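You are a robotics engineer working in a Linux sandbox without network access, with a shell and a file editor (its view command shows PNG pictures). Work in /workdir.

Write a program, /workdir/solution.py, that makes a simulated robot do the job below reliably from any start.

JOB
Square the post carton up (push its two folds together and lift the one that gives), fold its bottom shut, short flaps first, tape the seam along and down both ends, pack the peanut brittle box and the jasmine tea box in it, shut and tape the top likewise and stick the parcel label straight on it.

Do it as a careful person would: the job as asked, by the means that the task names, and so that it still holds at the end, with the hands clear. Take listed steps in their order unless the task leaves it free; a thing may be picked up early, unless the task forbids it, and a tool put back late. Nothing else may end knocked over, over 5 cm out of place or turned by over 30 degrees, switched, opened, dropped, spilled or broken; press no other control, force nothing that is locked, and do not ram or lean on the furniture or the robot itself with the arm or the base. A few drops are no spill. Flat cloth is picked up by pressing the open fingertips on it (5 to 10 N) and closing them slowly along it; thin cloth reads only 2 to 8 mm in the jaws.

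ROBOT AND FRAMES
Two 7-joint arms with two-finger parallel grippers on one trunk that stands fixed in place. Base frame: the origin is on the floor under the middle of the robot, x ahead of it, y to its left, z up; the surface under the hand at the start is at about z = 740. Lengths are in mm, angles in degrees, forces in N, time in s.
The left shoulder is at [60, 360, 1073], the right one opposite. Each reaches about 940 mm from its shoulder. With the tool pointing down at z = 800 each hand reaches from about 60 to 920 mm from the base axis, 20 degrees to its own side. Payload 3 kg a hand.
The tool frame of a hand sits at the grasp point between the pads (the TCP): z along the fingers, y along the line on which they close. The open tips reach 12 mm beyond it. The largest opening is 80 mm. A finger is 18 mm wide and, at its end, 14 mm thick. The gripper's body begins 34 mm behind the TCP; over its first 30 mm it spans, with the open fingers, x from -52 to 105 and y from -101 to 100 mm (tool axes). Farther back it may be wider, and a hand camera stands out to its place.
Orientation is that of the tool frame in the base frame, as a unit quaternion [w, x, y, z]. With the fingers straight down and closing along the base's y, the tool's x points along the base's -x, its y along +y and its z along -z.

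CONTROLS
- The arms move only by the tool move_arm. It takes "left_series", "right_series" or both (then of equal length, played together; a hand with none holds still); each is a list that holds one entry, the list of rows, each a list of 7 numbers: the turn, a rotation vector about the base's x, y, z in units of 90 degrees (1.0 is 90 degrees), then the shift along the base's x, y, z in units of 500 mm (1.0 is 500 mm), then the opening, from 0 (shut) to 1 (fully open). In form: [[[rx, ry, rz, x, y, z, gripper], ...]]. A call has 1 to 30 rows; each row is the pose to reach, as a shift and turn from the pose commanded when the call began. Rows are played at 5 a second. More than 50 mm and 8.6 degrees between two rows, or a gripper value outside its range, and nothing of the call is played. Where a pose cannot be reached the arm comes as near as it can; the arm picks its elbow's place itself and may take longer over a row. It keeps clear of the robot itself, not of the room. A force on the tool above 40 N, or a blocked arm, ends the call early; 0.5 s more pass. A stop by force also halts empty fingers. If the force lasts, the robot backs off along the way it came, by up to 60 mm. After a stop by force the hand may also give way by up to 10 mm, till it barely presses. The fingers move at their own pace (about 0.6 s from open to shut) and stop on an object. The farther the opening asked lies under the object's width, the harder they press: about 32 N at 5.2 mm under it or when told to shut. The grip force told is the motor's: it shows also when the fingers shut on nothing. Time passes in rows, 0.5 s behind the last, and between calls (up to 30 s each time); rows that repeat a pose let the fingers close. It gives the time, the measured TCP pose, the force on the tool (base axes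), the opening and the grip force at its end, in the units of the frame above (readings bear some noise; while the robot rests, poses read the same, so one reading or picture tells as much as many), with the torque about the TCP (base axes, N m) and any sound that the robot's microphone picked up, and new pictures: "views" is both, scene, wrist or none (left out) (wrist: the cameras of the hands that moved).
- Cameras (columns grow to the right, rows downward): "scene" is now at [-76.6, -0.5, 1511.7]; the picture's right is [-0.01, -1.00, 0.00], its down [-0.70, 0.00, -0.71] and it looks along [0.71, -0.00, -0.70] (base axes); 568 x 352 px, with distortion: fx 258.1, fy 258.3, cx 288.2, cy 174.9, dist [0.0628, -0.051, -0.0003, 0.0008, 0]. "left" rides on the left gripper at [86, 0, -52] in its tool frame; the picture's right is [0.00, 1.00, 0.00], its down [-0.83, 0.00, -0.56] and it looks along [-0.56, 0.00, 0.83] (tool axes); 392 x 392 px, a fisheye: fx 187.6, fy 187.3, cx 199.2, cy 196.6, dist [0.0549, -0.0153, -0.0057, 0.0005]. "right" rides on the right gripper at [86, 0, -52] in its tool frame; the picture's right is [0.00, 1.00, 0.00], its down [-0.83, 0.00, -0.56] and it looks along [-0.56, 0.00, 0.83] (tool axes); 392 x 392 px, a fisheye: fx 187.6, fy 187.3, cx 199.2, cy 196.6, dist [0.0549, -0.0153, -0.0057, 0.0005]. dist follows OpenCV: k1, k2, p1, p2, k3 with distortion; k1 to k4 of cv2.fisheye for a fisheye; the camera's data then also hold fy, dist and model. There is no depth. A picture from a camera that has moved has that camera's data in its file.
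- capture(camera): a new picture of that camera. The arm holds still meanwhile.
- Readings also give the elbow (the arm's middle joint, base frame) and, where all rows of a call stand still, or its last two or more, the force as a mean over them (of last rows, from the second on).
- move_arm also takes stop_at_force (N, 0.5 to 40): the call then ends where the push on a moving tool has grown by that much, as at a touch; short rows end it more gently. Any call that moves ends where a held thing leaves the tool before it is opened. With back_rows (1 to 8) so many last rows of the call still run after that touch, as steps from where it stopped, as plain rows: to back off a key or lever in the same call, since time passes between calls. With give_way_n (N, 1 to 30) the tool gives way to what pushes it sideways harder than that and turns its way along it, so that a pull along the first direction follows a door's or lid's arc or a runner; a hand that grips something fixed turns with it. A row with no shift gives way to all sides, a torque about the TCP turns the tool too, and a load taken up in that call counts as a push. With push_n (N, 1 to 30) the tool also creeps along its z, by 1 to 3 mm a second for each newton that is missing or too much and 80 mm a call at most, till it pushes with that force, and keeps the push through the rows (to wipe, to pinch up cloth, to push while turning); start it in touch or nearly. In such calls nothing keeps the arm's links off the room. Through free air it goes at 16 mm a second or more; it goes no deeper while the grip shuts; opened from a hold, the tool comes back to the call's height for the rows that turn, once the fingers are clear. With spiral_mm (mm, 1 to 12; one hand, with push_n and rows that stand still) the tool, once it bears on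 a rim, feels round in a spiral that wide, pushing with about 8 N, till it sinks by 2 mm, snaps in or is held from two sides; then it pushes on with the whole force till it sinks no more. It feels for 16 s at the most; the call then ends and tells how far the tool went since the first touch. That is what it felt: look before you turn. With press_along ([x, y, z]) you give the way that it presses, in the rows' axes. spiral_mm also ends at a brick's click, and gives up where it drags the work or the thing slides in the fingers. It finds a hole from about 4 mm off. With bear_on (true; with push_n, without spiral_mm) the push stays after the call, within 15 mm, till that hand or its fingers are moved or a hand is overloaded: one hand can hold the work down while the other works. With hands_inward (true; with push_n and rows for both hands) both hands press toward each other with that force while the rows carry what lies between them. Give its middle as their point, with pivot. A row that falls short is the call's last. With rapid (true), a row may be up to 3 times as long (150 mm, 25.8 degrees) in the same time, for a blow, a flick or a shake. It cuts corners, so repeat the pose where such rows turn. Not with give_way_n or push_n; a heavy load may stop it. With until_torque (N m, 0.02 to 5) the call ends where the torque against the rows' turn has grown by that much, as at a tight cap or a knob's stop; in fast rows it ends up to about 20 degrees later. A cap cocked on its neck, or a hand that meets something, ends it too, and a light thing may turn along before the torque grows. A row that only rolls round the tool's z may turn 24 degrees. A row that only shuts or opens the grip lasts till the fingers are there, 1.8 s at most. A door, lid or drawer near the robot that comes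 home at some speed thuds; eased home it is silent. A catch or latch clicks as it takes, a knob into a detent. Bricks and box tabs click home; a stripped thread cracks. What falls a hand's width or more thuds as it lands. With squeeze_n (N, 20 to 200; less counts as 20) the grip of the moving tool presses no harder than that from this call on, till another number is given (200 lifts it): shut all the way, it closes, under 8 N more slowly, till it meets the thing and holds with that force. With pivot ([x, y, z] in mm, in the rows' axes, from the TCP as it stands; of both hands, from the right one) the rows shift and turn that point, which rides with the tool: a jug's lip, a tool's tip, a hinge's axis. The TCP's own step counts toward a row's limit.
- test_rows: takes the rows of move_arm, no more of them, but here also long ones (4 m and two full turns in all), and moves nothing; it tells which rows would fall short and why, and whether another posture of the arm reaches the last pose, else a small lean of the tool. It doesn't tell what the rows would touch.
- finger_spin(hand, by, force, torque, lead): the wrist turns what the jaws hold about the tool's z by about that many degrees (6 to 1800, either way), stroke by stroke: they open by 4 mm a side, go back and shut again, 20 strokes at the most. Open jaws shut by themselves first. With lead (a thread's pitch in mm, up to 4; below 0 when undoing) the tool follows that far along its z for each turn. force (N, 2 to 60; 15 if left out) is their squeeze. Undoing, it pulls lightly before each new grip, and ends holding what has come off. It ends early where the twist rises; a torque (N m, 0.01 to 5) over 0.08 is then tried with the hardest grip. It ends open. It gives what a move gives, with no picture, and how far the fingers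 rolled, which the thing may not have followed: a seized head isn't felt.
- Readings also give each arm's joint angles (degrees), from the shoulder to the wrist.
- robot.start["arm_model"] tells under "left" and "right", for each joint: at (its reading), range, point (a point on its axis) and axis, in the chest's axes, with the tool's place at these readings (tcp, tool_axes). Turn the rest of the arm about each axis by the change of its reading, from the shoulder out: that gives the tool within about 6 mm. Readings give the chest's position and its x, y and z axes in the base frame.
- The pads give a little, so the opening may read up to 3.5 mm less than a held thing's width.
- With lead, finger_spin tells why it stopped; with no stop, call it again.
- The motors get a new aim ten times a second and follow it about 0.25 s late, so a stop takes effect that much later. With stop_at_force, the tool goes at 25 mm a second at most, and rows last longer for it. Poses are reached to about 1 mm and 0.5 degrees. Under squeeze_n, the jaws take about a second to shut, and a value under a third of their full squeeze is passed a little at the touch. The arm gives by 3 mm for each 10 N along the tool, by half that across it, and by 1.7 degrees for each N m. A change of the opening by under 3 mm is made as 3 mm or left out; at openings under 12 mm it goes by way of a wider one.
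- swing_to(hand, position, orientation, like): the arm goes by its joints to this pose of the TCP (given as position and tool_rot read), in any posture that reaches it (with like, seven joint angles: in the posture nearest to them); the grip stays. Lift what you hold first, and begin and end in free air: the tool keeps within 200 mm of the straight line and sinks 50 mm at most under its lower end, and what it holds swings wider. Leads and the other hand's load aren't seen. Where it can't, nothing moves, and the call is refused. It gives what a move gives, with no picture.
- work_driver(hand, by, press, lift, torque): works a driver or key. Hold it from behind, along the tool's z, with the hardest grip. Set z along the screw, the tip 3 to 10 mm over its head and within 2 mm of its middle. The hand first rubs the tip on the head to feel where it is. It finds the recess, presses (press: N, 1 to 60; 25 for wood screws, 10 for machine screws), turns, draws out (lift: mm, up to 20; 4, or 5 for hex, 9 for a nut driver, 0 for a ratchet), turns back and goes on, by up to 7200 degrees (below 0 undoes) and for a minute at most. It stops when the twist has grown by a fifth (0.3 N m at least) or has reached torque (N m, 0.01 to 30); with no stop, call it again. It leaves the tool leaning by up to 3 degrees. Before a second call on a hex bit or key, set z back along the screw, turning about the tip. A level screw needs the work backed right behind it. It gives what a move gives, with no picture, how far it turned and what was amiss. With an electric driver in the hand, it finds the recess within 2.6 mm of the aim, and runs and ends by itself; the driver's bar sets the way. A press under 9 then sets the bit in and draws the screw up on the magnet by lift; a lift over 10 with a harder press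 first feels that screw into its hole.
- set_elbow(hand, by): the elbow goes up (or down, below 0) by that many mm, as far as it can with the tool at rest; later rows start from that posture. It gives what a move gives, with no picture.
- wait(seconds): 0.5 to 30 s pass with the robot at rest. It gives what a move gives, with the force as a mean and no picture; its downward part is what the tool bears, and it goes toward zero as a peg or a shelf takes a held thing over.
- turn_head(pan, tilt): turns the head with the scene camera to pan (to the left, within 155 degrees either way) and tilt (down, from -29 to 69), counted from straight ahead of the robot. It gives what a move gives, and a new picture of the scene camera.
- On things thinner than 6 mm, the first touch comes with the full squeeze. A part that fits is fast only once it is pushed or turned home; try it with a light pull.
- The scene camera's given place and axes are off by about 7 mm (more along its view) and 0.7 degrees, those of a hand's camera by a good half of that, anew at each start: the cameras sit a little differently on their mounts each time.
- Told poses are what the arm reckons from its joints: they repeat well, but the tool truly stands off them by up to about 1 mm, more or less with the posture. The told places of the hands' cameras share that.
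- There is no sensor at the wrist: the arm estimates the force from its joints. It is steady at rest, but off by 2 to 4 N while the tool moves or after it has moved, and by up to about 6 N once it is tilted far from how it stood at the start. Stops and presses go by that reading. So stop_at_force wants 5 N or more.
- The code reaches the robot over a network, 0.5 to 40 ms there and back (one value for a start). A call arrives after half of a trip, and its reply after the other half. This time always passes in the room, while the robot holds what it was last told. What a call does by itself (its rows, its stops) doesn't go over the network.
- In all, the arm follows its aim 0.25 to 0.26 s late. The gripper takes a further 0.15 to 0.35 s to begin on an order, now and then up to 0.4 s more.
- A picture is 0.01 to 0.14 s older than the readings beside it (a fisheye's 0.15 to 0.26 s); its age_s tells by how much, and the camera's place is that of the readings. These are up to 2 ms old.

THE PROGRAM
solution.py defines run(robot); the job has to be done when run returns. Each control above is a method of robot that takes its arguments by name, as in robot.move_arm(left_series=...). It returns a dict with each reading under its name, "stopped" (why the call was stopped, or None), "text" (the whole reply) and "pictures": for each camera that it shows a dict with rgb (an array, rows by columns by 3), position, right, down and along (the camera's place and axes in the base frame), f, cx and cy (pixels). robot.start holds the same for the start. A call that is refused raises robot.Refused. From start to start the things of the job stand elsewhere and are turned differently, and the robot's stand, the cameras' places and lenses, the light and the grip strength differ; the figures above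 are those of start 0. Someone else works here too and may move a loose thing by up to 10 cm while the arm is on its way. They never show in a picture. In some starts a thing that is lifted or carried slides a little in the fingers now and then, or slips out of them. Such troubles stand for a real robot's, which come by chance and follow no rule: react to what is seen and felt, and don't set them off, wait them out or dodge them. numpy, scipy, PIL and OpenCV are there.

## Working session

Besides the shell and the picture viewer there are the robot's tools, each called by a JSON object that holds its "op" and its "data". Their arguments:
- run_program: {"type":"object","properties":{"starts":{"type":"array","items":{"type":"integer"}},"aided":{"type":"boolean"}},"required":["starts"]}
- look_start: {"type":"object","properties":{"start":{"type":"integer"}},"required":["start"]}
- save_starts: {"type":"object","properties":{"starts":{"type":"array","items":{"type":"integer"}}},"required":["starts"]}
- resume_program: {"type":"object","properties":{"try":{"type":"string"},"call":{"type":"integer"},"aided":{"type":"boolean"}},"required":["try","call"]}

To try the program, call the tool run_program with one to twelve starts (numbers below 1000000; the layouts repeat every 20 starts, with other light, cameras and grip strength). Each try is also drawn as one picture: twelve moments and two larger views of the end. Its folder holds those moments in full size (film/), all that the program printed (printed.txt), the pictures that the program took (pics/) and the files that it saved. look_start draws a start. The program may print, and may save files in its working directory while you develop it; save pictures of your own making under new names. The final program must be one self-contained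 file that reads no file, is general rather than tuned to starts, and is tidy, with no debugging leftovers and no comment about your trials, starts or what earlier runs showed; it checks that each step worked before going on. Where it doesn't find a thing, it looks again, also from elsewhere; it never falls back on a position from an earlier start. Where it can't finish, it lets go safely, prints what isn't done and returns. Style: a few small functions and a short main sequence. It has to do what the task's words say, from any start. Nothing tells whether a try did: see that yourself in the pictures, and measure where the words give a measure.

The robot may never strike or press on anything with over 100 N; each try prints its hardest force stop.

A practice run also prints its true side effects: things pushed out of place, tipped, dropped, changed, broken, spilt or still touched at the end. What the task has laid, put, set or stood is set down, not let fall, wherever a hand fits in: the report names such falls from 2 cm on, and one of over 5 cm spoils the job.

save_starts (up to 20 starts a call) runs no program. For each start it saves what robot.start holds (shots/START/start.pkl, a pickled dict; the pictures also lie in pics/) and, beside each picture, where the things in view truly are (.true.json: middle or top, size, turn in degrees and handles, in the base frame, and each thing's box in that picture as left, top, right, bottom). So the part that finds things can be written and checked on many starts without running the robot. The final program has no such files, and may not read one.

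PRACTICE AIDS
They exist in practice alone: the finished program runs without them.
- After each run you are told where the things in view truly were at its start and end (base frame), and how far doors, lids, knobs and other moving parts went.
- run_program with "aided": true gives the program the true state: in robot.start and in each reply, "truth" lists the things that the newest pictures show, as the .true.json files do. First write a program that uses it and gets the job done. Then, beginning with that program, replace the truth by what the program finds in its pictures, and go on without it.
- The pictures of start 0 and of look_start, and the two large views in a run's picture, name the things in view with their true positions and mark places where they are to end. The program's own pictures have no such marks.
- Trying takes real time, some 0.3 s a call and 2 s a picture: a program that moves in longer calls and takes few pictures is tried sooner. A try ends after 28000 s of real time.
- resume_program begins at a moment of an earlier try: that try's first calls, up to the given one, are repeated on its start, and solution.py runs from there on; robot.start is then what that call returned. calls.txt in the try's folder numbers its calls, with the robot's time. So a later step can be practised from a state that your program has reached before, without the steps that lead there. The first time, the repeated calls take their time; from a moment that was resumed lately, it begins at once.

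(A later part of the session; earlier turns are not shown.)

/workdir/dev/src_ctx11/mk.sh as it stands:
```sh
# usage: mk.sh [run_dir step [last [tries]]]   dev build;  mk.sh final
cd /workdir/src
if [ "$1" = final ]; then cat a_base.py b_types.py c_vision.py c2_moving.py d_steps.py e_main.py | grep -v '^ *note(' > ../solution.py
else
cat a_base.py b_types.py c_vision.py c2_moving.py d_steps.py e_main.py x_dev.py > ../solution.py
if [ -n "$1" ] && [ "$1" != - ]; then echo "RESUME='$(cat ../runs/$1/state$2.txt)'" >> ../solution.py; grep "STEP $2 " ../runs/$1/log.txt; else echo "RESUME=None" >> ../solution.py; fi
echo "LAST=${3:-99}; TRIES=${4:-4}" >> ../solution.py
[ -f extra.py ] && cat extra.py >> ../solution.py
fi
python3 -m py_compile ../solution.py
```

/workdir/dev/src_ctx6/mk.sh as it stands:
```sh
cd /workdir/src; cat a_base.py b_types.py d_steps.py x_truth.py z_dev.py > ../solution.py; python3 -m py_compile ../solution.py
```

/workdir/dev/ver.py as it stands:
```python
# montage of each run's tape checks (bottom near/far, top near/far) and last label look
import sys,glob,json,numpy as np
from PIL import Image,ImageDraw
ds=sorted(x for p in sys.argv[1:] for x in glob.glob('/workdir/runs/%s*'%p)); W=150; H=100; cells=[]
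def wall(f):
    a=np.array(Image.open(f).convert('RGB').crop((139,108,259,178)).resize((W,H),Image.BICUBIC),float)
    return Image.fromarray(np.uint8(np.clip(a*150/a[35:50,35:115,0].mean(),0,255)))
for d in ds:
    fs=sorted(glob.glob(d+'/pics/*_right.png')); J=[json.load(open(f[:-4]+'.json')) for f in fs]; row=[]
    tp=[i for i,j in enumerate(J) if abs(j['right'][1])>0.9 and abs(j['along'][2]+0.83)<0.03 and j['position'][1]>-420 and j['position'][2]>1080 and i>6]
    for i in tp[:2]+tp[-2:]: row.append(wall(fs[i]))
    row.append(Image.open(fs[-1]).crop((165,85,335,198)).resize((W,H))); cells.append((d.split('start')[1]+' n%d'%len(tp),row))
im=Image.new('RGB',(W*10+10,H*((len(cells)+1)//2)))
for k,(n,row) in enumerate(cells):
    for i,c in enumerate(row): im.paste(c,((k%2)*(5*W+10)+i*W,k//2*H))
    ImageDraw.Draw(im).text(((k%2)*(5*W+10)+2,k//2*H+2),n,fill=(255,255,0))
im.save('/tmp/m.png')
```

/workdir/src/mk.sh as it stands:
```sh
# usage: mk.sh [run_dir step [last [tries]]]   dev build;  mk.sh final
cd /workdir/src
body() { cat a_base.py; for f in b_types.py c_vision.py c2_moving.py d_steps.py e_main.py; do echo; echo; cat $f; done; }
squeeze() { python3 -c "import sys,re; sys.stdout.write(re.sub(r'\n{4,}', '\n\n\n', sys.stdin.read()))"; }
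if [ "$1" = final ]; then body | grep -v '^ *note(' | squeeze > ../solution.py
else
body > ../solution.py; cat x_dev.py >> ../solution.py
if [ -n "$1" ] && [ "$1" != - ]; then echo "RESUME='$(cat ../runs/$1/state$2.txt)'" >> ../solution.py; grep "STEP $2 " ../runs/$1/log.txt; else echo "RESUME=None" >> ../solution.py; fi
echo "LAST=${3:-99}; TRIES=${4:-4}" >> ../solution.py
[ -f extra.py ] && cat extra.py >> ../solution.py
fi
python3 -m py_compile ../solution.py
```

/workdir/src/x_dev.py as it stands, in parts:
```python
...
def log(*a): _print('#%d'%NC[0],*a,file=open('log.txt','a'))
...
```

{"op": "run_program", "data": {"starts": [200,201,202,203,204,205,206,207,208,209,210,211]}}

```text
start 200: the program ran to its end; ended at 1265 s after 621 calls; force stops 0; side effects: none; picture: runs/125_start200/film.png
truly, at the start (base frame, mm): peanut brittle box middle [680.0, 133.0, 758.0], turned 58.0 degrees; post carton inside top [662.0, -85.0, 818.0], turned -101.0 degrees; jasmine tea box middle [794.0, 287.0, 760.0], turned 18.0 degrees; parcel label middle [789.0, 157.0, 815.0], turned -81.0 degrees; post carton back wall middle [678.0, -240.0, 751.0], turned to 178.0 degrees (shut 90.0, open 0.0); post carton back bottom flap middle [591.0, -224.0, 751.0], turned to 0.0 degrees (shut 90.0, open 0.0); post carton back top flap middle [766.0, -256.0, 751.0], turned to 0.0 degrees (shut 90.0, open 0.0); post carton front bottom flap middle [618.0, -76.0, 742.0], turned to 0.0 degrees (shut 90.0, open 0.0); post carton left bottom flap middle [629.0, -43.0, 748.0], turned to 0.0 degrees (shut 90.0, open 0.0); post carton left wall middle [712.0, -58.0, 748.0], turned to 2.0 degrees (shut 90.0, open 0.0); post carton front top flap middle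 [793.0, -109.0, 742.0], turned to 0.0 degrees (shut 90.0, open 0.0); post carton left top flap middle [796.0, -74.0, 748.0], turned to 0.0 degrees (shut 90.0, open 0.0); red tape gun middle [716.0, -524.0, 769.0], turned 5.0 degrees; leaflet middle [951.0, -163.0, 873.0], turned -102.0 degrees; label feeder middle [815.0, 161.0, 777.0], turned -81.0 degrees
truly, at the end (base frame, mm): post carton middle [613.0, -315.0, 792.0], turned -172.0 degrees; parcel label middle [597.0, -208.0, 845.0], turned -81.0 degrees; post carton right top flap middle [529.0, -249.0, 839.0], turned to 89.8 degrees (shut 90.0, open 0.0)
truly, parts that move: post carton back wall turns from 90 (shut) to 0 (open) degrees: 178 at the start, 47 to 178 on the way, 90.2 at the end; post carton back bottom flap turns from 90 (shut) to 0 (open) degrees: 0 at the start, -2.2 to 90.3 on the way, 90 at the end; post carton back top flap turns from 90 (shut) to 0 (open) degrees: 0 at the start, -61.8 to 90.3 on the way, 90.1 at the end; post carton front bottom flap turns from 90 (shut) to 0 (open) degrees: 0 at the start, -1.5 to 90.3 on the way, 90 at the end; post carton left bottom flap turns from 90 (shut) to 0 (open) degrees: 0 at the start, 0 to 121.6 on the way, 89.7 at the end; post carton left wall turns from 90 (shut) to 0 (open) degrees: 2 at the start, 2 to 133 on the way, 89.8 at the end; post carton front top flap turns from 90 (shut) to 0 (open) degrees: 0 at the start, -62.1 to 90.3 on the way, 90.1 at the end; post carton left top flap turns from 90 (shut) to 0 (open) degrees: 0 at the start, -0.1 to 121.6 on the way, 89.8 at the end
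Backing off: stopped in row 6 (left hand): the force on the tool changed by as much as was asked; the commanded pose now lies on the row's line, as far along as the tool got
Backing off: stopped (left hand): the held thing left the tool; the commanded pose is now the measured one

start 201: the program ran to its end; ended at 1124 s after 556 calls; force stops 1, the hardest at 40 N; side effects: none; picture: runs/125_start201/film.png
truly, at the start (base frame, mm): post carton middle [507.0, -301.0, 742.0], turned -95.0 degrees; peanut brittle box middle [493.0, -20.0, 758.0], turned -157.0 degrees; post carton inside top [463.0, -297.0, 818.0], turned -95.0 degrees; jasmine tea box middle [443.0, 147.0, 760.0], turned -24.0 degrees; parcel label middle [639.0, 0.0, 815.0], turned -73.0 degrees; label feeder middle [664.0, 8.0, 777.0], turned -73.0 degrees; post carton back bottom flap middle [407.0, -443.0, 751.0], turned to 0.0 degrees (shut 90.0, open 0.0); post carton back wall middle [495.0, -450.0, 751.0], turned to 178.0 degrees (shut 90.0, open 0.0); post carton front bottom flap middle [419.0, -294.0, 742.0], turned to 0.0 degrees (shut 90.0, open 0.0); post carton left bottom flap middle [426.0, -259.0, 748.0], turned to 0.0 degrees (shut 90.0, open 0.0); post carton left wall middle [510.0, -266.0, 748.0], turned to 2.0 degrees (shut 90.0, open 0.0); post carton back top flap middle [584.0, -458.0, 751.0], turned to 0.0 degrees (shut 90.0, open 0.0); post carton front top flap middle [596.0, -308.0, 742.0], turned to 0.0 degrees (shut 90.0, open 0.0); post carton left top flap middle [595.0, -273.0, 748.0], turned to 0.0 degrees (shut 90.0, open 0.0); leaflet middle [825.0, -314.0, 873.0], turned -109.0 degrees
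truly, at the end (base frame, mm): post carton middle [571.0, -302.0, 792.0], turned -167.0 degrees; parcel label middle [549.0, -198.0, 845.0], turned -77.0 degrees; post carton right top flap middle [482.0, -243.0, 839.0], turned to 89.8 degrees (shut 90.0, open 0.0); post carton front top flap middle [562.0, -264.0, 843.0], turned to 90.2 degrees (shut 90.0, open 0.0)
truly, parts that move: post carton back bottom flap turns from 90 (shut) to 0 (open) degrees: 0 at the start, -2.1 to 90.3 on the way, 90 at the end; post carton back wall turns from 90 (shut) to 0 (open) degrees: 178 at the start, 46.7 to 178 on the way, 90.2 at the end; post carton front bottom flap turns from 90 (shut) to 0 (open) degrees: 0 at the start, -1.5 to 90.3 on the way, 90 at the end; post carton left bottom flap turns from 90 (shut) to 0 (open) degrees: 0 at the start, 0 to 120.5 on the way, 89.7 at the end; post carton left wall turns from 90 (shut) to 0 (open) degrees: 2 at the start, 2 to 133.3 on the way, 89.8 at the end; post carton back top flap turns from 90 (shut) to 0 (open) degrees: 0 at the start, -61.9 to 90.3 on the way, 90.1 at the end; post carton front top flap turns from 90 (shut) to 0 (open) degrees: 0 at the start, -62 to 90.3 on the way, 90.2 at the end; post carton left top flap turns from 90 (shut) to 0 (open) degrees: 0 at the start, -0.1 to 123.2 on the way, 89.8 at the end

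start 202: the program ran to its end; ended at 1234 s after 599 calls; force stops 1, the hardest at 40 N; side effects: none; picture: runs/125_start202/film.png
truly, at the start (base frame, mm): post carton middle [592.0, -225.0, 742.0], turned -90.0 degrees; peanut brittle box middle [471.0, -29.0, 758.0], turned 86.0 degrees; post carton inside top [547.0, -225.0, 818.0], turned -90.0 degrees; jasmine tea box middle [509.0, 124.0, 760.0], turned -20.0 degrees; parcel label middle [667.0, 30.0, 815.0], turned -90.0 degrees; label feeder middle [693.0, 30.0, 777.0], turned -90.0 degrees; post carton back wall middle [592.0, -375.0, 751.0], turned to 178.0 degrees (shut 90.0, open 0.0); post carton back top flap middle [681.0, -375.0, 751.0], turned to 0.0 degrees (shut 90.0, open 0.0); post carton back bottom flap middle [503.0, -375.0, 751.0], turned to 0.0 degrees (shut 90.0, open 0.0); post carton left wall middle [592.0, -190.0, 748.0], turned to 2.0 degrees (shut 90.0, open 0.0); post carton front top flap middle [681.0, -225.0, 742.0], turned to 0.0 degrees (shut 90.0, open 0.0); post carton front bottom flap middle [503.0, -225.0, 742.0], turned to 0.0 degrees (shut 90.0, open 0.0); post carton left top flap middle [677.0, -190.0, 748.0], turned to 0.0 degrees (shut 90.0, open 0.0); post carton left bottom flap middle [507.0, -190.0, 748.0], turned to 0.0 degrees (shut 90.0, open 0.0); red tape gun middle [601.0, -636.0, 769.0], turned 10.0 degrees; leaflet middle [941.0, -300.0, 873.0], turned -90.0 degrees
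truly, at the end (base frame, mm): post carton middle [611.0, -316.0, 792.0], turned -174.0 degrees; parcel label middle [599.0, -209.0, 845.0], turned -84.0 degrees; red tape gun middle [604.0, -637.0, 769.0], turned 10.0 degrees; post carton right top flap middle [530.0, -247.0, 839.0], turned to 89.8 degrees (shut 90.0, open 0.0)
truly, parts that move: post carton back wall turns from 90 (shut) to 0 (open) degrees: 178 at the start, 46.9 to 178 on the way, 90.2 at the end; post carton back top flap turns from 90 (shut) to 0 (open) degrees: 0 at the start, -61 to 90.3 on the way, 90.1 at the end; post carton back bottom flap turns from 90 (shut) to 0 (open) degrees: 0 at the start, -2.1 to 90.3 on the way, 90 at the end; post carton left wall turns from 90 (shut) to 0 (open) degrees: 2 at the start, 2 to 133.1 on the way, 89.8 at the end; post carton front top flap turns from 90 (shut) to 0 (open) degrees: 0 at the start, -62.6 to 90.3 on the way, 90.2 at the end; post carton front bottom flap turns from 90 (shut) to 0 (open) degrees: 0 at the start, -1.5 to 90.3 on the way, 90 at the end; post carton left top flap turns from 90 (shut) to 0 (open) degrees: 0 at the start, -0.1 to 124.7 on the way, 89.8 at the end; post carton left bottom flap turns from 90 (shut) to 0 (open) degrees: 0 at the start, 0 to 119.5 on the way, 89.7 at the end
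Backing off: stopped in row 8 (right hand): the force on the tool passed its limit at 40 N (the readings are from after the stop); the commanded pose is now the measured one
Backing off: stopped in row 4 (left hand): the held thing left the tool; the commanded pose is now the measured one

start 203: the program ran to its end; ended at 1405 s after 678 calls; force stops 1, the hardest at 40 N; side effects: none; picture: runs/125_start203/film.png
truly, at the start (base frame, mm): post carton middle [612.0, -150.0, 742.0], turned -78.0 degrees; peanut brittle box middle [528.0, 64.0, 758.0], turned -20.0 degrees; post carton inside top [568.0, -160.0, 818.0], turned -78.0 degrees; jasmine tea box middle [608.0, 281.0, 760.0], turned -131.0 degrees; parcel label middle [679.0, 101.0, 815.0], turned -113.0 degrees; post carton back bottom flap middle [557.0, -316.0, 751.0], turned to 0.0 degrees (shut 90.0, open 0.0); post carton front bottom flap middle [525.0, -169.0, 742.0], turned to 0.0 degrees (shut 90.0, open 0.0); post carton left bottom flap middle [521.0, -134.0, 748.0], turned to 0.0 degrees (shut 90.0, open 0.0); post carton back wall middle [644.0, -297.0, 751.0], turned to 178.0 degrees (shut 90.0, open 0.0); post carton left wall middle [604.0, -116.0, 748.0], turned to 2.0 degrees (shut 90.0, open 0.0); post carton back top flap middle [730.0, -278.0, 751.0], turned to 0.0 degrees (shut 90.0, open 0.0); post carton front top flap middle [699.0, -131.0, 742.0], turned to 0.0 degrees (shut 90.0, open 0.0); post carton left top flap middle [687.0, -98.0, 748.0], turned to 0.0 degrees (shut 90.0, open 0.0); label feeder middle [703.0, 91.0, 777.0], turned -113.0 degrees; red tape gun middle [640.0, -573.0, 769.0], turned 0.0 degrees; leaflet middle [953.0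, -247.0, 873.0], turned -90.0 degrees
truly, at the end (base frame, mm): post carton middle [613.0, -313.0, 792.0], turned -173.0 degrees; parcel label middle [596.0, -211.0, 845.0], turned -83.0 degrees; post carton right top flap middle [530.0, -246.0, 839.0], turned to 89.8 degrees (shut 90.0, open 0.0)
truly, parts that move: post carton back bottom flap turns from 90 (shut) to 0 (open) degrees: 0 at the start, -2.1 to 90.3 on the way, 90 at the end; post carton front bottom flap turns from 90 (shut) to 0 (open) degrees: 0 at the start, -1.5 to 90.3 on the way, 90 at the end; post carton left bottom flap turns from 90 (shut) to 0 (open) degrees: 0 at the start, 0 to 119.6 on the way, 89.7 at the end; post carton back wall turns from 90 (shut) to 0 (open) degrees: 178 at the start, 46.5 to 178 on the way, 90.3 at the end; post carton left wall turns from 90 (shut) to 0 (open) degrees: 2 at the start, 2 to 133.5 on the way, 89.7 at the end; post carton back top flap turns from 90 (shut) to 0 (open) degrees: 0 at the start, -61.8 to 90.3 on the way, 90.1 at the end; post carton front top flap turns from 90 (shut) to 0 (open) degrees: 0 at the start, -62.6 to 90.3 on the way, 90 at the end; post carton left top flap turns from 90 (shut) to 0 (open) degrees: 0 at the start, 0 to 122.8 on the way, 89.8 at the end
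Backing off: stopped in row 20 (right hand): the held thing left the tool; the commanded pose is now the measured one
Backing off: the gun has slid in the fingers

start 204: the program ran to its end; ended at 1210 s after 594 calls; force stops 0; side effects: none; picture: runs/125_start204/film.png
truly, at the start (base frame, mm): post carton middle [548.0, -118.0, 742.0], turned -86.0 degrees; peanut brittle box middle [529.0, 107.0, 758.0], turned -19.0 degrees; post carton inside top [503.0, -120.0, 818.0], turned -86.0 degrees; jasmine tea box middle [497.0, 265.0, 760.0], turned 174.0 degrees; parcel label middle [656.0, 145.0, 815.0], turned -103.0 degrees; post carton back wall middle [557.0, -267.0, 751.0], turned to 178.0 degrees (shut 90.0, open 0.0); post carton back top flap middle [646.0, -262.0, 751.0], turned to 0.0 degrees (shut 90.0, open 0.0); post carton back bottom flap middle [469.0, -273.0, 751.0], turned to 0.0 degrees (shut 90.0, open 0.0); post carton front top flap middle [636.0, -112.0, 742.0], turned to 0.0 degrees (shut 90.0, open 0.0); post carton left wall middle [546.0, -83.0, 748.0], turned to 2.0 degrees (shut 90.0, open 0.0); post carton left top flap middle [630.0, -77.0, 748.0], turned to 0.0 degrees (shut 90.0, open 0.0); post carton front bottom flap middle [459.0, -123.0, 742.0], turned to 0.0 degrees (shut 90.0, open 0.0); label feeder middle [682.0, 139.0, 777.0], turned -103.0 degrees; post carton left bottom flap middle [461.0, -88.0, 748.0], turned to 0.0 degrees (shut 90.0, open 0.0); red tape gun middle [538.0, -517.0, 769.0], turned 21.0 degrees; leaflet middle [906.0, -162.0, 873.0], turned -88.0 degrees
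truly, at the end (base frame, mm): post carton middle [615.0, -313.0, 792.0], turned -173.0 degrees; parcel label middle [601.0, -209.0, 845.0], turned -83.0 degrees; red tape gun middle [540.0, -518.0, 769.0], turned 21.0 degrees; post carton right top flap middle [533.0, -246.0, 839.0], turned to 89.8 degrees (shut 90.0, open 0.0)
truly, parts that move: post carton back wall turns from 90 (shut) to 0 (open) degrees: 178 at the start, 46.9 to 178 on the way, 90.2 at the end; post carton back top flap turns from 90 (shut) to 0 (open) degrees: 0 at the start, -60.4 to 90.3 on the way, 90.1 at the end; post carton back bottom flap turns from 90 (shut) to 0 (open) degrees: 0 at the start, -2.1 to 90.3 on the way, 90 at the end; post carton front top flap turns from 90 (shut) to 0 (open) degrees: 0 at the start, -61.3 to 90.3 on the way, 90.1 at the end; post carton left wall turns from 90 (shut) to 0 (open) degrees: 2 at the start, 2 to 133.1 on the way, 89.8 at the end; post carton left top flap turns from 90 (shut) to 0 (open) degrees: 0 at the start, 0 to 123.1 on the way, 89.8 at the end; post carton front bottom flap turns from 90 (shut) to 0 (open) degrees: 0 at the start, -1.5 to 90.3 on the way, 90 at the end; post carton left bottom flap turns from 90 (shut) to 0 (open) degrees: 0 at the start, 0 to 122 on the way, 89.7 at the end
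Backing off: stopped (left hand): the held thing left the tool; the commanded pose is now the measured one
Backing off: stopped in row 9 (left hand): the held thing left the tool; the commanded pose is now the measured one

start 205: the program ran to its end; ended at 1103 s after 540 calls; force stops 0; side effects: none; picture: runs/125_start205/film.png
truly, at the start (base frame, mm): post carton middle [657.0, -104.0, 742.0], turned -98.0 degrees; peanut brittle box middle [559.0, 74.0, 758.0], turned 162.0 degrees; post carton inside top [613.0, -98.0, 818.0], turned -98.0 degrees; jasmine tea box middle [543.0, 230.0, 760.0], turned -156.0 degrees; parcel label middle [752.0, 164.0, 815.0], turned -112.0 degrees; post carton back bottom flap middle [549.0, -241.0, 751.0], turned to 0.0 degrees (shut 90.0, open 0.0); post carton back wall middle [638.0, -253.0, 751.0], turned to 178.0 degrees (shut 90.0, open 0.0); post carton front bottom flap middle [569.0, -92.0, 742.0], turned to 0.0 degrees (shut 90.0, open 0.0); post carton left bottom flap middle [578.0, -58.0, 748.0], turned to 0.0 degrees (shut 90.0, open 0.0); post carton left wall middle [662.0, -69.0, 748.0], turned to 2.0 degrees (shut 90.0, open 0.0); label feeder middle [776.0, 154.0, 777.0], turned -112.0 degrees; post carton back top flap middle [726.0, -264.0, 751.0], turned to 0.0 degrees (shut 90.0, open 0.0); post carton front top flap middle [745.0, -116.0, 742.0], turned to 0.0 degrees (shut 90.0, open 0.0); post carton left top flap middle [746.0, -81.0, 748.0], turned to 0.0 degrees (shut 90.0, open 0.0)
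truly, at the end (base frame, mm): post carton middle [617.0, -310.0, 792.0], turned -172.0 degrees; parcel label middle [609.0, -206.0, 845.0], turned -83.0 degrees; post carton right top flap middle [534.0, -244.0, 839.0], turned to 89.8 degrees (shut 90.0, open 0.0)
truly, parts that move: post carton back bottom flap turns from 90 (shut) to 0 (open) degrees: 0 at the start, -2.2 to 90.3 on the way, 90 at the end; post carton back wall turns from 90 (shut) to 0 (open) degrees: 178 at the start, 46.7 to 178 on the way, 90.2 at the end; post carton front bottom flap turns from 90 (shut) to 0 (open) degrees: 0 at the start, -1.5 to 90.3 on the way, 90 at the end; post carton left bottom flap turns from 90 (shut) to 0 (open) degrees: 0 at the start, 0 to 124.3 on the way, 89.7 at the end; post carton left wall turns from 90 (shut) to 0 (open) degrees: 2 at the start, 2 to 133.3 on the way, 89.8 at the end; post carton back top flap turns from 90 (shut) to 0 (open) degrees: 0 at the start, -62.2 to 90.3 on the way, 90.2 at the end; post carton front top flap turns from 90 (shut) to 0 (open) degrees: 0 at the start, -62.8 to 90.3 on the way, 90.2 at the end; post carton left top flap turns from 90 (shut) to 0 (open) degrees: 0 at the start, 0 to 122.9 on the way, 89.8 at the end

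start 206: the program ran to its end; ended at 1199 s after 590 calls; force stops 0; side effects: none; picture: runs/125_start206/film.png
truly, at the start (base frame, mm): peanut brittle box middle [489.0, -53.0, 758.0], turned -86.0 degrees; post carton inside top [609.0, -260.0, 818.0], turned -78.0 degrees; jasmine tea box middle [535.0, 158.0, 760.0], turned -99.0 degrees; parcel label middle [639.0, 20.0, 815.0], turned -89.0 degrees; post carton left bottom flap middle [563.0, -234.0, 748.0], turned to 0.0 degrees (shut 90.0, open 0.0); post carton front bottom flap middle [566.0, -269.0, 742.0], turned to 0.0 degrees (shut 90.0, open 0.0); post carton back bottom flap middle [596.0, -416.0, 751.0], turned to 0.0 degrees (shut 90.0, open 0.0); post carton left wall middle [646.0, -217.0, 748.0], turned to 2.0 degrees (shut 90.0, open 0.0); post carton back wall middle [683.0, -398.0, 751.0], turned to 178.0 degrees (shut 90.0, open 0.0); post carton left top flap middle [729.0, -200.0, 748.0], turned to 0.0 degrees (shut 90.0, open 0.0); label feeder middle [665.0, 21.0, 777.0], turned -89.0 degrees; post carton back top flap middle [770.0, -380.0, 751.0], turned to 0.0 degrees (shut 90.0, open 0.0)
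truly, at the end (base frame, mm): post carton middle [613.0, -316.0, 792.0], turned -173.0 degrees; parcel label middle [600.0, -210.0, 845.0], turned -83.0 degrees; post carton right top flap middle [530.0, -249.0, 839.0], turned to 89.8 degrees (shut 90.0, open 0.0)
truly, parts that move: post carton left bottom flap turns from 90 (shut) to 0 (open) degrees: 0 at the start, 0 to 121.2 on the way, 89.7 at the end; post carton front bottom flap turns from 90 (shut) to 0 (open) degrees: 0 at the start, -1.5 to 90.3 on the way, 90 at the end; post carton back bottom flap turns from 90 (shut) to 0 (open) degrees: 0 at the start, -2.1 to 90.3 on the way, 90 at the end; post carton left wall turns from 90 (shut) to 0 (open) degrees: 2 at the start, 2 to 133.3 on the way, 89.8 at the end; post carton back wall turns from 90 (shut) to 0 (open) degrees: 178 at the start, 46.7 to 178 on the way, 90.2 at the end; post carton left top flap turns from 90 (shut) to 0 (open) degrees: 0 at the start, 0 to 122.4 on the way, 89.8 at the end; post carton back top flap turns from 90 (shut) to 0 (open) degrees: 0 at the start, -61.2 to 90.3 on the way, 90.1 at the end; post carton front top flap turns from 90 (shut) to 0 (open) degrees: 0 at the start, -61.7 to 90.3 on the way, 90.1 at the end
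Backing off: the jasmine tea box is not between the fingers

start 207: the program ran to its end; ended at 1136 s after 564 calls; force stops 0; side effects: none; picture: runs/125_start207/film.png
truly, at the start (base frame, mm): post carton middle [584.0, -109.0, 742.0], turned -74.0 degrees; peanut brittle box middle [597.0, 151.0, 758.0], turned -131.0 degrees; post carton inside top [541.0, -121.0, 818.0], turned -74.0 degrees; jasmine tea box middle [573.0, 309.0, 760.0], turned 90.0 degrees; parcel label middle [772.0, 175.0, 815.0], turned -118.0 degrees; post carton left wall middle [575.0, -75.0, 748.0], turned to 2.0 degrees (shut 90.0, open 0.0); post carton left bottom flap middle [493.0, -98.0, 748.0], turned to 0.0 degrees (shut 90.0, open 0.0); post carton front bottom flap middle [499.0, -133.0, 742.0], turned to 0.0 degrees (shut 90.0, open 0.0); post carton back wall middle [624.0, -254.0, 751.0], turned to 178.0 degrees (shut 90.0, open 0.0); post carton back bottom flap middle [539.0, -277.0, 751.0], turned to 0.0 degrees (shut 90.0, open 0.0); post carton left top flap middle [657.0, -53.0, 748.0], turned to 0.0 degrees (shut 90.0, open 0.0); post carton front top flap middle [670.0, -85.0, 742.0], turned to 0.0 degrees (shut 90.0, open 0.0); post carton back top flap middle [710.0, -230.0, 751.0], turned to 0.0 degrees (shut 90.0, open 0.0); label feeder middle [795.0, 163.0, 777.0], turned -118.0 degrees
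truly, at the end (base frame, mm): post carton middle [619.0, -310.0, 792.0], turned -172.0 degrees; parcel label middle [610.0, -205.0, 845.0], turned -82.0 degrees
truly, parts that move: post carton left wall turns from 90 (shut) to 0 (open) degrees: 2 at the start, 2 to 133 on the way, 89.8 at the end; post carton left bottom flap turns from 90 (shut) to 0 (open) degrees: 0 at the start, 0 to 120.7 on the way, 89.7 at the end; post carton front bottom flap turns from 90 (shut) to 0 (open) degrees: 0 at the start, -1.5 to 90.3 on the way, 90 at the end; post carton back wall turns from 90 (shut) to 0 (open) degrees: 178 at the start, 47 to 178 on the way, 90.2 at the end; post carton back bottom flap turns from 90 (shut) to 0 (open) degrees: 0 at the start, -2.1 to 90.3 on the way, 90 at the end; post carton left top flap turns from 90 (shut) to 0 (open) degrees: 0 at the start, -0.4 to 122.8 on the way, 89.8 at the end; post carton front top flap turns from 90 (shut) to 0 (open) degrees: 0 at the start, -62.3 to 90.3 on the way, 90.2 at the end; post carton back top flap turns from 90 (shut) to 0 (open) degrees: 0 at the start, -61.3 to 90.3 on the way, 90.2 at the end

start 208: the program ran to its end; ended at 1141 s after 556 calls; force stops 0; side effects: none; picture: runs/125_start208/film.png
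truly, at the start (base frame, mm): post carton middle [570.0, -179.0, 742.0], turned -102.0 degrees; peanut brittle box middle [481.0, 61.0, 758.0], turned -27.0 degrees; post carton inside top [526.0, -169.0, 818.0], turned -102.0 degrees; jasmine tea box middle [609.0, 204.0, 760.0], turned -36.0 degrees; parcel label middle [742.0, 23.0, 815.0], turned -89.0 degrees; post carton back bottom flap middle [452.0, -307.0, 751.0], turned to 0.0 degrees (shut 90.0, open 0.0); post carton back wall middle [539.0, -325.0, 751.0], turned to 178.0 degrees (shut 90.0, open 0.0); post carton front bottom flap middle [483.0, -160.0, 742.0], turned to 0.0 degrees (shut 90.0, open 0.0); post carton left bottom flap middle [494.0, -127.0, 748.0], turned to 0.0 degrees (shut 90.0, open 0.0); post carton back top flap middle [625.0, -344.0, 751.0], turned to 0.0 degrees (shut 90.0, open 0.0); post carton left wall middle [577.0, -144.0, 748.0], turned to 2.0 degrees (shut 90.0, open 0.0); post carton front top flap middle [656.0, -197.0, 742.0], turned to 0.0 degrees (shut 90.0, open 0.0); post carton left top flap middle [660.0, -162.0, 748.0], turned to 0.0 degrees (shut 90.0, open 0.0); label feeder middle [768.0, 23.0, 777.0], turned -89.0 degrees
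truly, at the end (base frame, mm): post carton middle [612.0, -315.0, 792.0], turned -174.0 degrees; parcel label middle [602.0, -210.0, 845.0], turned -85.0 degrees; post carton right top flap middle [531.0, -246.0, 839.0], turned to 89.8 degrees (shut 90.0, open 0.0)
truly, parts that move: post carton back bottom flap turns from 90 (shut) to 0 (open) degrees: 0 at the start, -2.1 to 90.3 on the way, 90 at the end; post carton back wall turns from 90 (shut) to 0 (open) degrees: 178 at the start, 47.1 to 178 on the way, 90.2 at the end; post carton front bottom flap turns from 90 (shut) to 0 (open) degrees: 0 at the start, -1.5 to 90.3 on the way, 90 at the end; post carton left bottom flap turns from 90 (shut) to 0 (open) degrees: 0 at the start, 0 to 123.2 on the way, 89.7 at the end; post carton back top flap turns from 90 (shut) to 0 (open) degrees: 0 at the start, -61 to 90.3 on the way, 90.2 at the end; post carton left wall turns from 90 (shut) to 0 (open) degrees: 2 at the start, 2 to 132.9 on the way, 89.8 at the end; post carton front top flap turns from 90 (shut) to 0 (open) degrees: 0 at the start, -61.8 to 90.3 on the way, 90.2 at the end; post carton left top flap turns from 90 (shut) to 0 (open) degrees: 0 at the start, 0 to 121.9 on the way, 89.8 at the end

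start 209: the program ran to its end; ended at 976 s after 521 calls; force stops 0; side effects: none; picture: runs/125_start209/film.png
truly, at the start (base frame, mm): post carton middle [569.0, -109.0, 742.0], turned -100.0 degrees; peanut brittle box middle [418.0, 150.0, 758.0], turned 177.0 degrees; post carton inside top [525.0, -101.0, 818.0], turned -100.0 degrees; jasmine tea box middle [503.0, 292.0, 760.0], turned -157.0 degrees; parcel label middle [584.0, 135.0, 815.0], turned -94.0 degrees; post carton back wall middle [542.0, -257.0, 751.0], turned to 178.0 degrees (shut 90.0, open 0.0); post carton back top flap middle [630.0, -273.0, 751.0], turned to 0.0 degrees (shut 90.0, open 0.0); post carton back bottom flap middle [455.0, -241.0, 751.0], turned to 0.0 degrees (shut 90.0, open 0.0); post carton front top flap middle [656.0, -125.0, 742.0], turned to 0.0 degrees (shut 90.0, open 0.0); post carton left wall middle [575.0, -75.0, 748.0], turned to 2.0 degrees (shut 90.0, open 0.0); post carton left top flap middle [659.0, -90.0, 748.0], turned to 0.0 degrees (shut 90.0, open 0.0); post carton front bottom flap middle [482.0, -93.0, 742.0], turned to 0.0 degrees (shut 90.0, open 0.0); post carton left bottom flap middle [492.0, -59.0, 748.0], turned to 0.0 degrees (shut 90.0, open 0.0); label feeder middle [610.0, 133.0, 777.0], turned -94.0 degrees; leaflet middle [824.0, -150.0, 873.0], turned -92.0 degrees; red tape gun middle [499.0, -435.0, 769.0], turned -6.0 degrees
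truly, at the end (base frame, mm): post carton middle [553.0, -291.0, 792.0], turned -167.0 degrees; jasmine tea box middle [537.0, -218.0, 799.0], turned -77.0 degrees; parcel label middle [584.0, 135.0, 815.0], turned -94.0 degrees; red tape gun middle [601.0, -359.0, 817.0], turned -92.0 degrees; post carton front top flap middle [546.0, -261.0, 866.0], turned to 52.7 degrees (shut 90.0, open 0.0); post carton right top flap middle [464.0, -232.0, 841.0], turned to 87.2 degrees (shut 90.0, open 0.0)
truly, parts that move: post carton back wall turns from 90 (shut) to 0 (open) degrees: 178 at the start, 47.2 to 178 on the way, 90.2 at the end; post carton back top flap turns from 90 (shut) to 0 (open) degrees: 0 at the start, -61.4 to 90.3 on the way, 52.5 at the end; post carton back bottom flap turns from 90 (shut) to 0 (open) degrees: 0 at the start, -2.1 to 90.3 on the way, 90 at the end; post carton front top flap turns from 90 (shut) to 0 (open) degrees: 0 at the start, -62.8 to 90.3 on the way, 52.7 at the end; post carton left wall turns from 90 (shut) to 0 (open) degrees: 2 at the start, 2 to 132.8 on the way, 89.8 at the end; post carton left top flap turns from 90 (shut) to 0 (open) degrees: 0 at the start, -0.1 to 123.4 on the way, 87.2 at the end; post carton front bottom flap turns from 90 (shut) to 0 (open) degrees: 0 at the start, -1.5 to 90.3 on the way, 90 at the end; post carton left bottom flap turns from 90 (shut) to 0 (open) degrees: 0 at the start, 0 to 121.1 on the way, 89.7 at the end
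Backing off: stopped in row 23 (right hand): the held thing left the tool; the commanded pose is now the measured one
Backing off: the tape gun is not to be seen
Backing off: the tape gun is not to be seen
Backing off: the tape gun is not to be seen
Not done: shut and tape the top; put the gun back; take the label; stick it on; press it down; clear the hands

start 210: the program ran to its end; ended at 1194 s after 583 calls; force stops 0; side effects: none; picture: runs/125_start210/film.png
truly, at the start (base frame, mm): post carton middle [528.0, -133.0, 742.0], turned -62.0 degrees; peanut brittle box middle [540.0, 50.0, 758.0], turned 6.0 degrees; post carton inside top [489.0, -154.0, 818.0], turned -62.0 degrees; jasmine tea box middle [542.0, 150.0, 760.0], turned 55.0 degrees; parcel label middle [688.0, 23.0, 815.0], turned -94.0 degrees; post carton back bottom flap middle [521.0, -307.0, 751.0], turned to 0.0 degrees (shut 90.0, open 0.0); post carton back wall middle [599.0, -265.0, 751.0], turned to 178.0 degrees (shut 90.0, open 0.0); post carton back top flap middle [677.0, -222.0, 751.0], turned to 0.0 degrees (shut 90.0, open 0.0); post carton front bottom flap middle [450.0, -175.0, 742.0], turned to 0.0 degrees (shut 90.0, open 0.0); post carton left bottom flap middle [437.0, -142.0, 748.0], turned to 0.0 degrees (shut 90.0, open 0.0); post carton left wall middle [511.0, -102.0, 748.0], turned to 2.0 degrees (shut 90.0, open 0.0); label feeder middle [713.0, 21.0, 777.0], turned -94.0 degrees; post carton front top flap middle [606.0, -91.0, 742.0], turned to 0.0 degrees (shut 90.0, open 0.0); post carton left top flap middle [586.0, -62.0, 748.0], turned to 0.0 degrees (shut 90.0, open 0.0); red tape gun middle [613.0, -559.0, 769.0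], turned 0.0 degrees; leaflet middle [932.0, -218.0, 873.0], turned -84.0 degrees
truly, at the end (base frame, mm): post carton middle [613.0, -315.0, 792.0], turned -174.0 degrees; parcel label middle [605.0, -209.0, 845.0], turned -84.0 degrees; red tape gun middle [614.0, -558.0, 769.0], turned -1.0 degrees; post carton right top flap middle [531.0, -247.0, 839.0], turned to 89.8 degrees (shut 90.0, open 0.0)
truly, parts that move: post carton back bottom flap turns from 90 (shut) to 0 (open) degrees: 0 at the start, -2.1 to 90.3 on the way, 90 at the end; post carton back wall turns from 90 (shut) to 0 (open) degrees: 178 at the start, 46.8 to 178 on the way, 90.2 at the end; post carton back top flap turns from 90 (shut) to 0 (open) degrees: 0 at the start, -61.2 to 90.3 on the way, 90.1 at the end; post carton front bottom flap turns from 90 (shut) to 0 (open) degrees: 0 at the start, -1.5 to 90.3 on the way, 90 at the end; post carton left bottom flap turns from 90 (shut) to 0 (open) degrees: 0 at the start, 0 to 120.4 on the way, 89.7 at the end; post carton left wall turns from 90 (shut) to 0 (open) degrees: 2 at the start, 2 to 133.2 on the way, 89.8 at the end; post carton front top flap turns from 90 (shut) to 0 (open) degrees: 0 at the start, -62.7 to 90.3 on the way, 90.1 at the end; post carton left top flap turns from 90 (shut) to 0 (open) degrees: 0 at the start, 0 to 124.8 on the way, 89.8 at the end
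Backing off: the gun has slid in the fingers

start 211: the program ran to its end; ended at 1096 s after 537 calls; force stops 0; side effects: none; picture: runs/125_start211/film.png
truly, at the start (base frame, mm): post carton middle [680.0, -215.0, 742.0], turned -108.0 degrees; peanut brittle box middle [585.0, -10.0, 758.0], turned 75.0 degrees; post carton inside top [637.0, -201.0, 818.0], turned -108.0 degrees; jasmine tea box middle [627.0, 165.0, 760.0], turned -163.0 degrees; parcel label middle [783.0, 34.0, 815.0], turned -75.0 degrees; post carton back bottom flap middle [548.0, -330.0, 751.0], turned to 0.0 degrees (shut 90.0, open 0.0); post carton right bottom flap middle [541.0, -364.0, 744.0], turned to -0.0 degrees (shut 90.0, open 0.0); post carton front bottom flap middle [595.0, -187.0, 742.0], turned to 0.0 degrees (shut 90.0, open 0.0); post carton back wall middle [633.0, -357.0, 751.0], turned to 178.0 degrees (shut 90.0, open 0.0); post carton left bottom flap middle [610.0, -155.0, 748.0], turned to 0.0 degrees (shut 90.0, open 0.0); post carton left wall middle [691.0, -182.0, 748.0], turned to 2.0 degrees (shut 90.0, open 0.0); post carton back top flap middle [717.0, -385.0, 751.0], turned to 0.0 degrees (shut 90.0, open 0.0); label feeder middle [808.0, 41.0, 777.0], turned -75.0 degrees; post carton left top flap middle [771.0, -208.0, 748.0], turned to 0.0 degrees (shut 90.0, open 0.0)
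truly, at the end (base frame, mm): post carton middle [631.0, -316.0, 792.0], turned -173.0 degrees; parcel label middle [619.0, -210.0, 845.0], turned -82.0 degrees
truly, parts that move: post carton back bottom flap turns from 90 (shut) to 0 (open) degrees: 0 at the start, -2.1 to 90.3 on the way, 90 at the end; post carton right bottom flap turns from 90 (shut) to 0 (open) degrees: -0 at the start, -0 to 119.3 on the way, 89.7 at the end; post carton front bottom flap turns from 90 (shut) to 0 (open) degrees: 0 at the start, -1.5 to 90.3 on the way, 90 at the end; post carton back wall turns from 90 (shut) to 0 (open) degrees: 178 at the start, 47.3 to 178 on the way, 90.2 at the end; post carton left bottom flap turns from 90 (shut) to 0 (open) degrees: 0 at the start, 0 to 118.6 on the way, 89.7 at the end; post carton left wall turns from 90 (shut) to 0 (open) degrees: 2 at the start, 2 to 132.7 on the way, 89.8 at the end; post carton back top flap turns from 90 (shut) to 0 (open) degrees: 0 at the start, -60.9 to 90.3 on the way, 90.1 at the end; post carton left top flap turns from 90 (shut) to 0 (open) degrees: 0 at the start, -0.1 to 121.8 on the way, 89.8 at the end
```

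```bash
cd /workdir; python3 dev/ver.py 125
```

```text
(no output)
```

View /tmp/m.png

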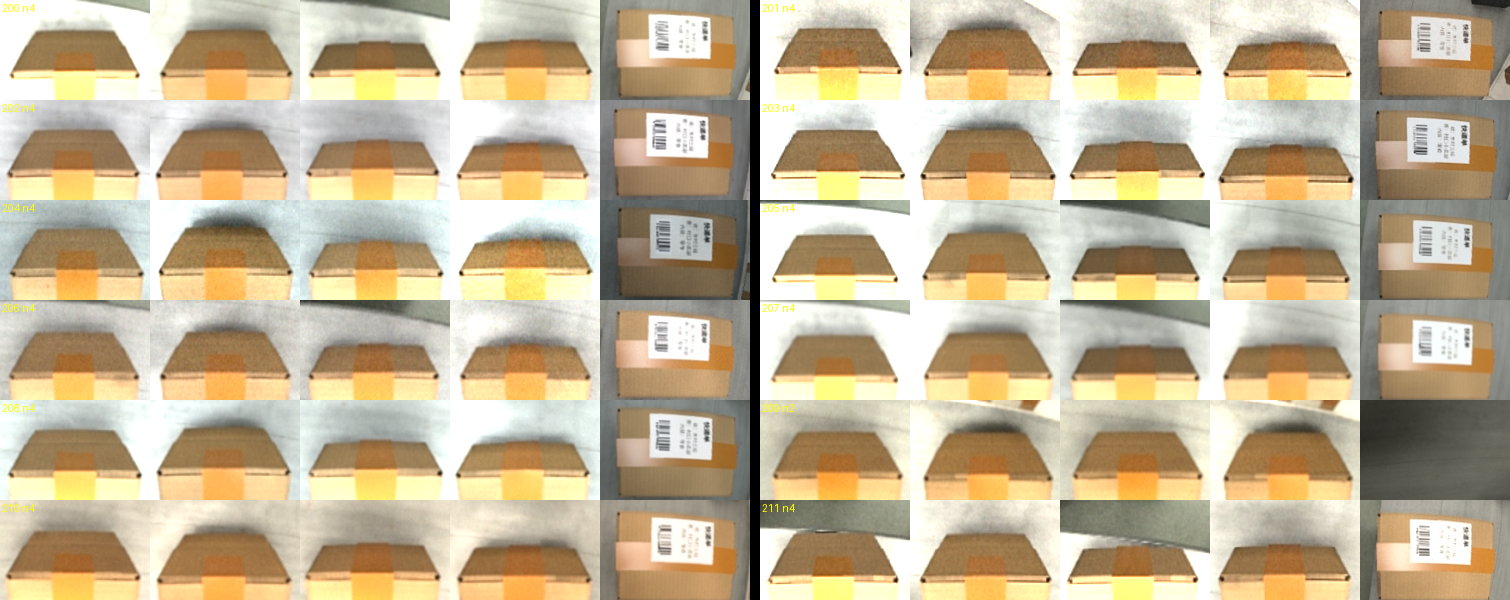

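View /workdir/runs/125_start209/film.png

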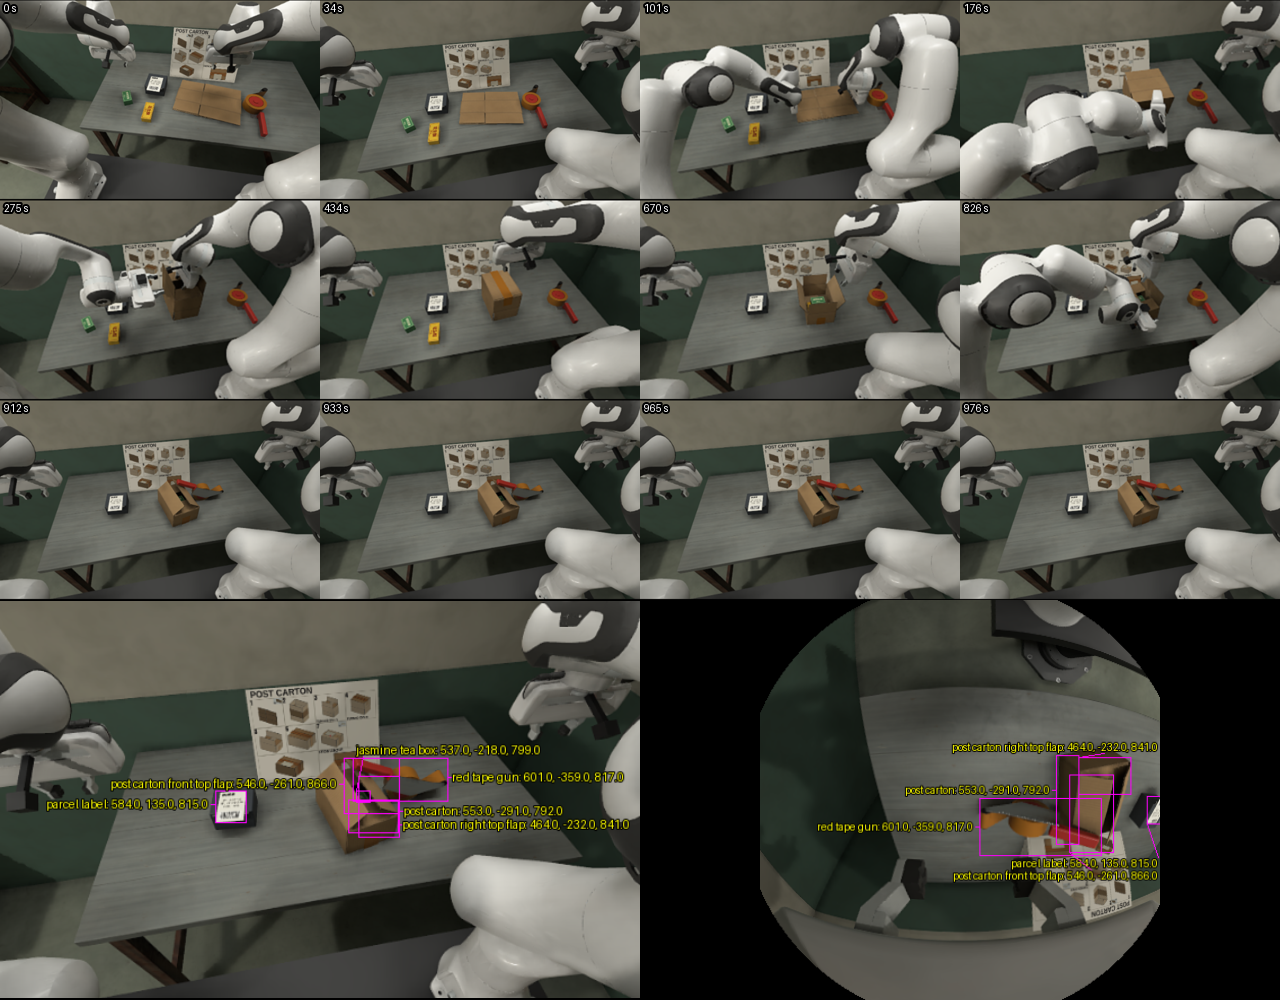

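```bash
cd /workdir/src; sh mk.sh; cd ..; cat > dev/brief.sh <<'E'
cd /workdir; for d in runs/$1_*; do echo -n "${d##*start}: "; grep -h " gun (" $d/log.txt | head -1 | awk '{printf "grip %s ",$NF}'; grep -h " wall \|taped" $d/log.txt | sed 's/np.float64//g; s/[],]//g' | awk '{ if ($2=="taped") {m=9; for(i=5;i<=NF;i++) if($i<m) m=$i; printf "t%.2f ",m} else printf "w%.0f ",$3}'; grep -h " label (" $d/log.txt | tail -1 | sed 's/np.float64//g; s/\(\.[0-9]\)[0-9]*/\1/g' | cut -d' ' -f3- | tr '\n' ' '; grep -h "passed" $d/joints.txt | awk '{printf "stop@%s ",$1}'; echo; done
E
sh dev/brief.sh 124
```

```text
145: grip 20.3 w-127 t2.02 t1.56 w-128 t1.56 t1.69 ((-1.1), (26.9), (0.6)) 
157: grip 32.2 w-126 t1.98 t1.54 w-125 t1.43 t1.62 ((1.4), (28.0), (0.2)) 
160: grip 42.1 w-126 t1.77 t1.60 w-125 t1.34 t1.59 ((4.0), (30.5), (1.4)) 
161: grip 21.0 w-126 t1.91 t1.54 w-125 t1.63 t1.46 ((-1.0), (27.2), (0.5)) 
162: grip 41.4 w-125 t1.59 t1.59 w-125 t1.50 t1.56 ((3.2), (29.5), (0.1)) 
163: grip 36.1 w-125 t1.74 t1.61 w-125 t1.65 t1.55 ((-0.2), (28.2), (-0.1)) 
164: grip 41.8 w-125 t1.68 t1.59 w-125 t1.66 t1.49 ((-0.7), (30.1), (0.3)) stop@477 
29: grip 21.3 w-125 t1.40 t1.49 w-126 t1.48 t1.49 ((2.1), (29.3), (0.0)) 
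```

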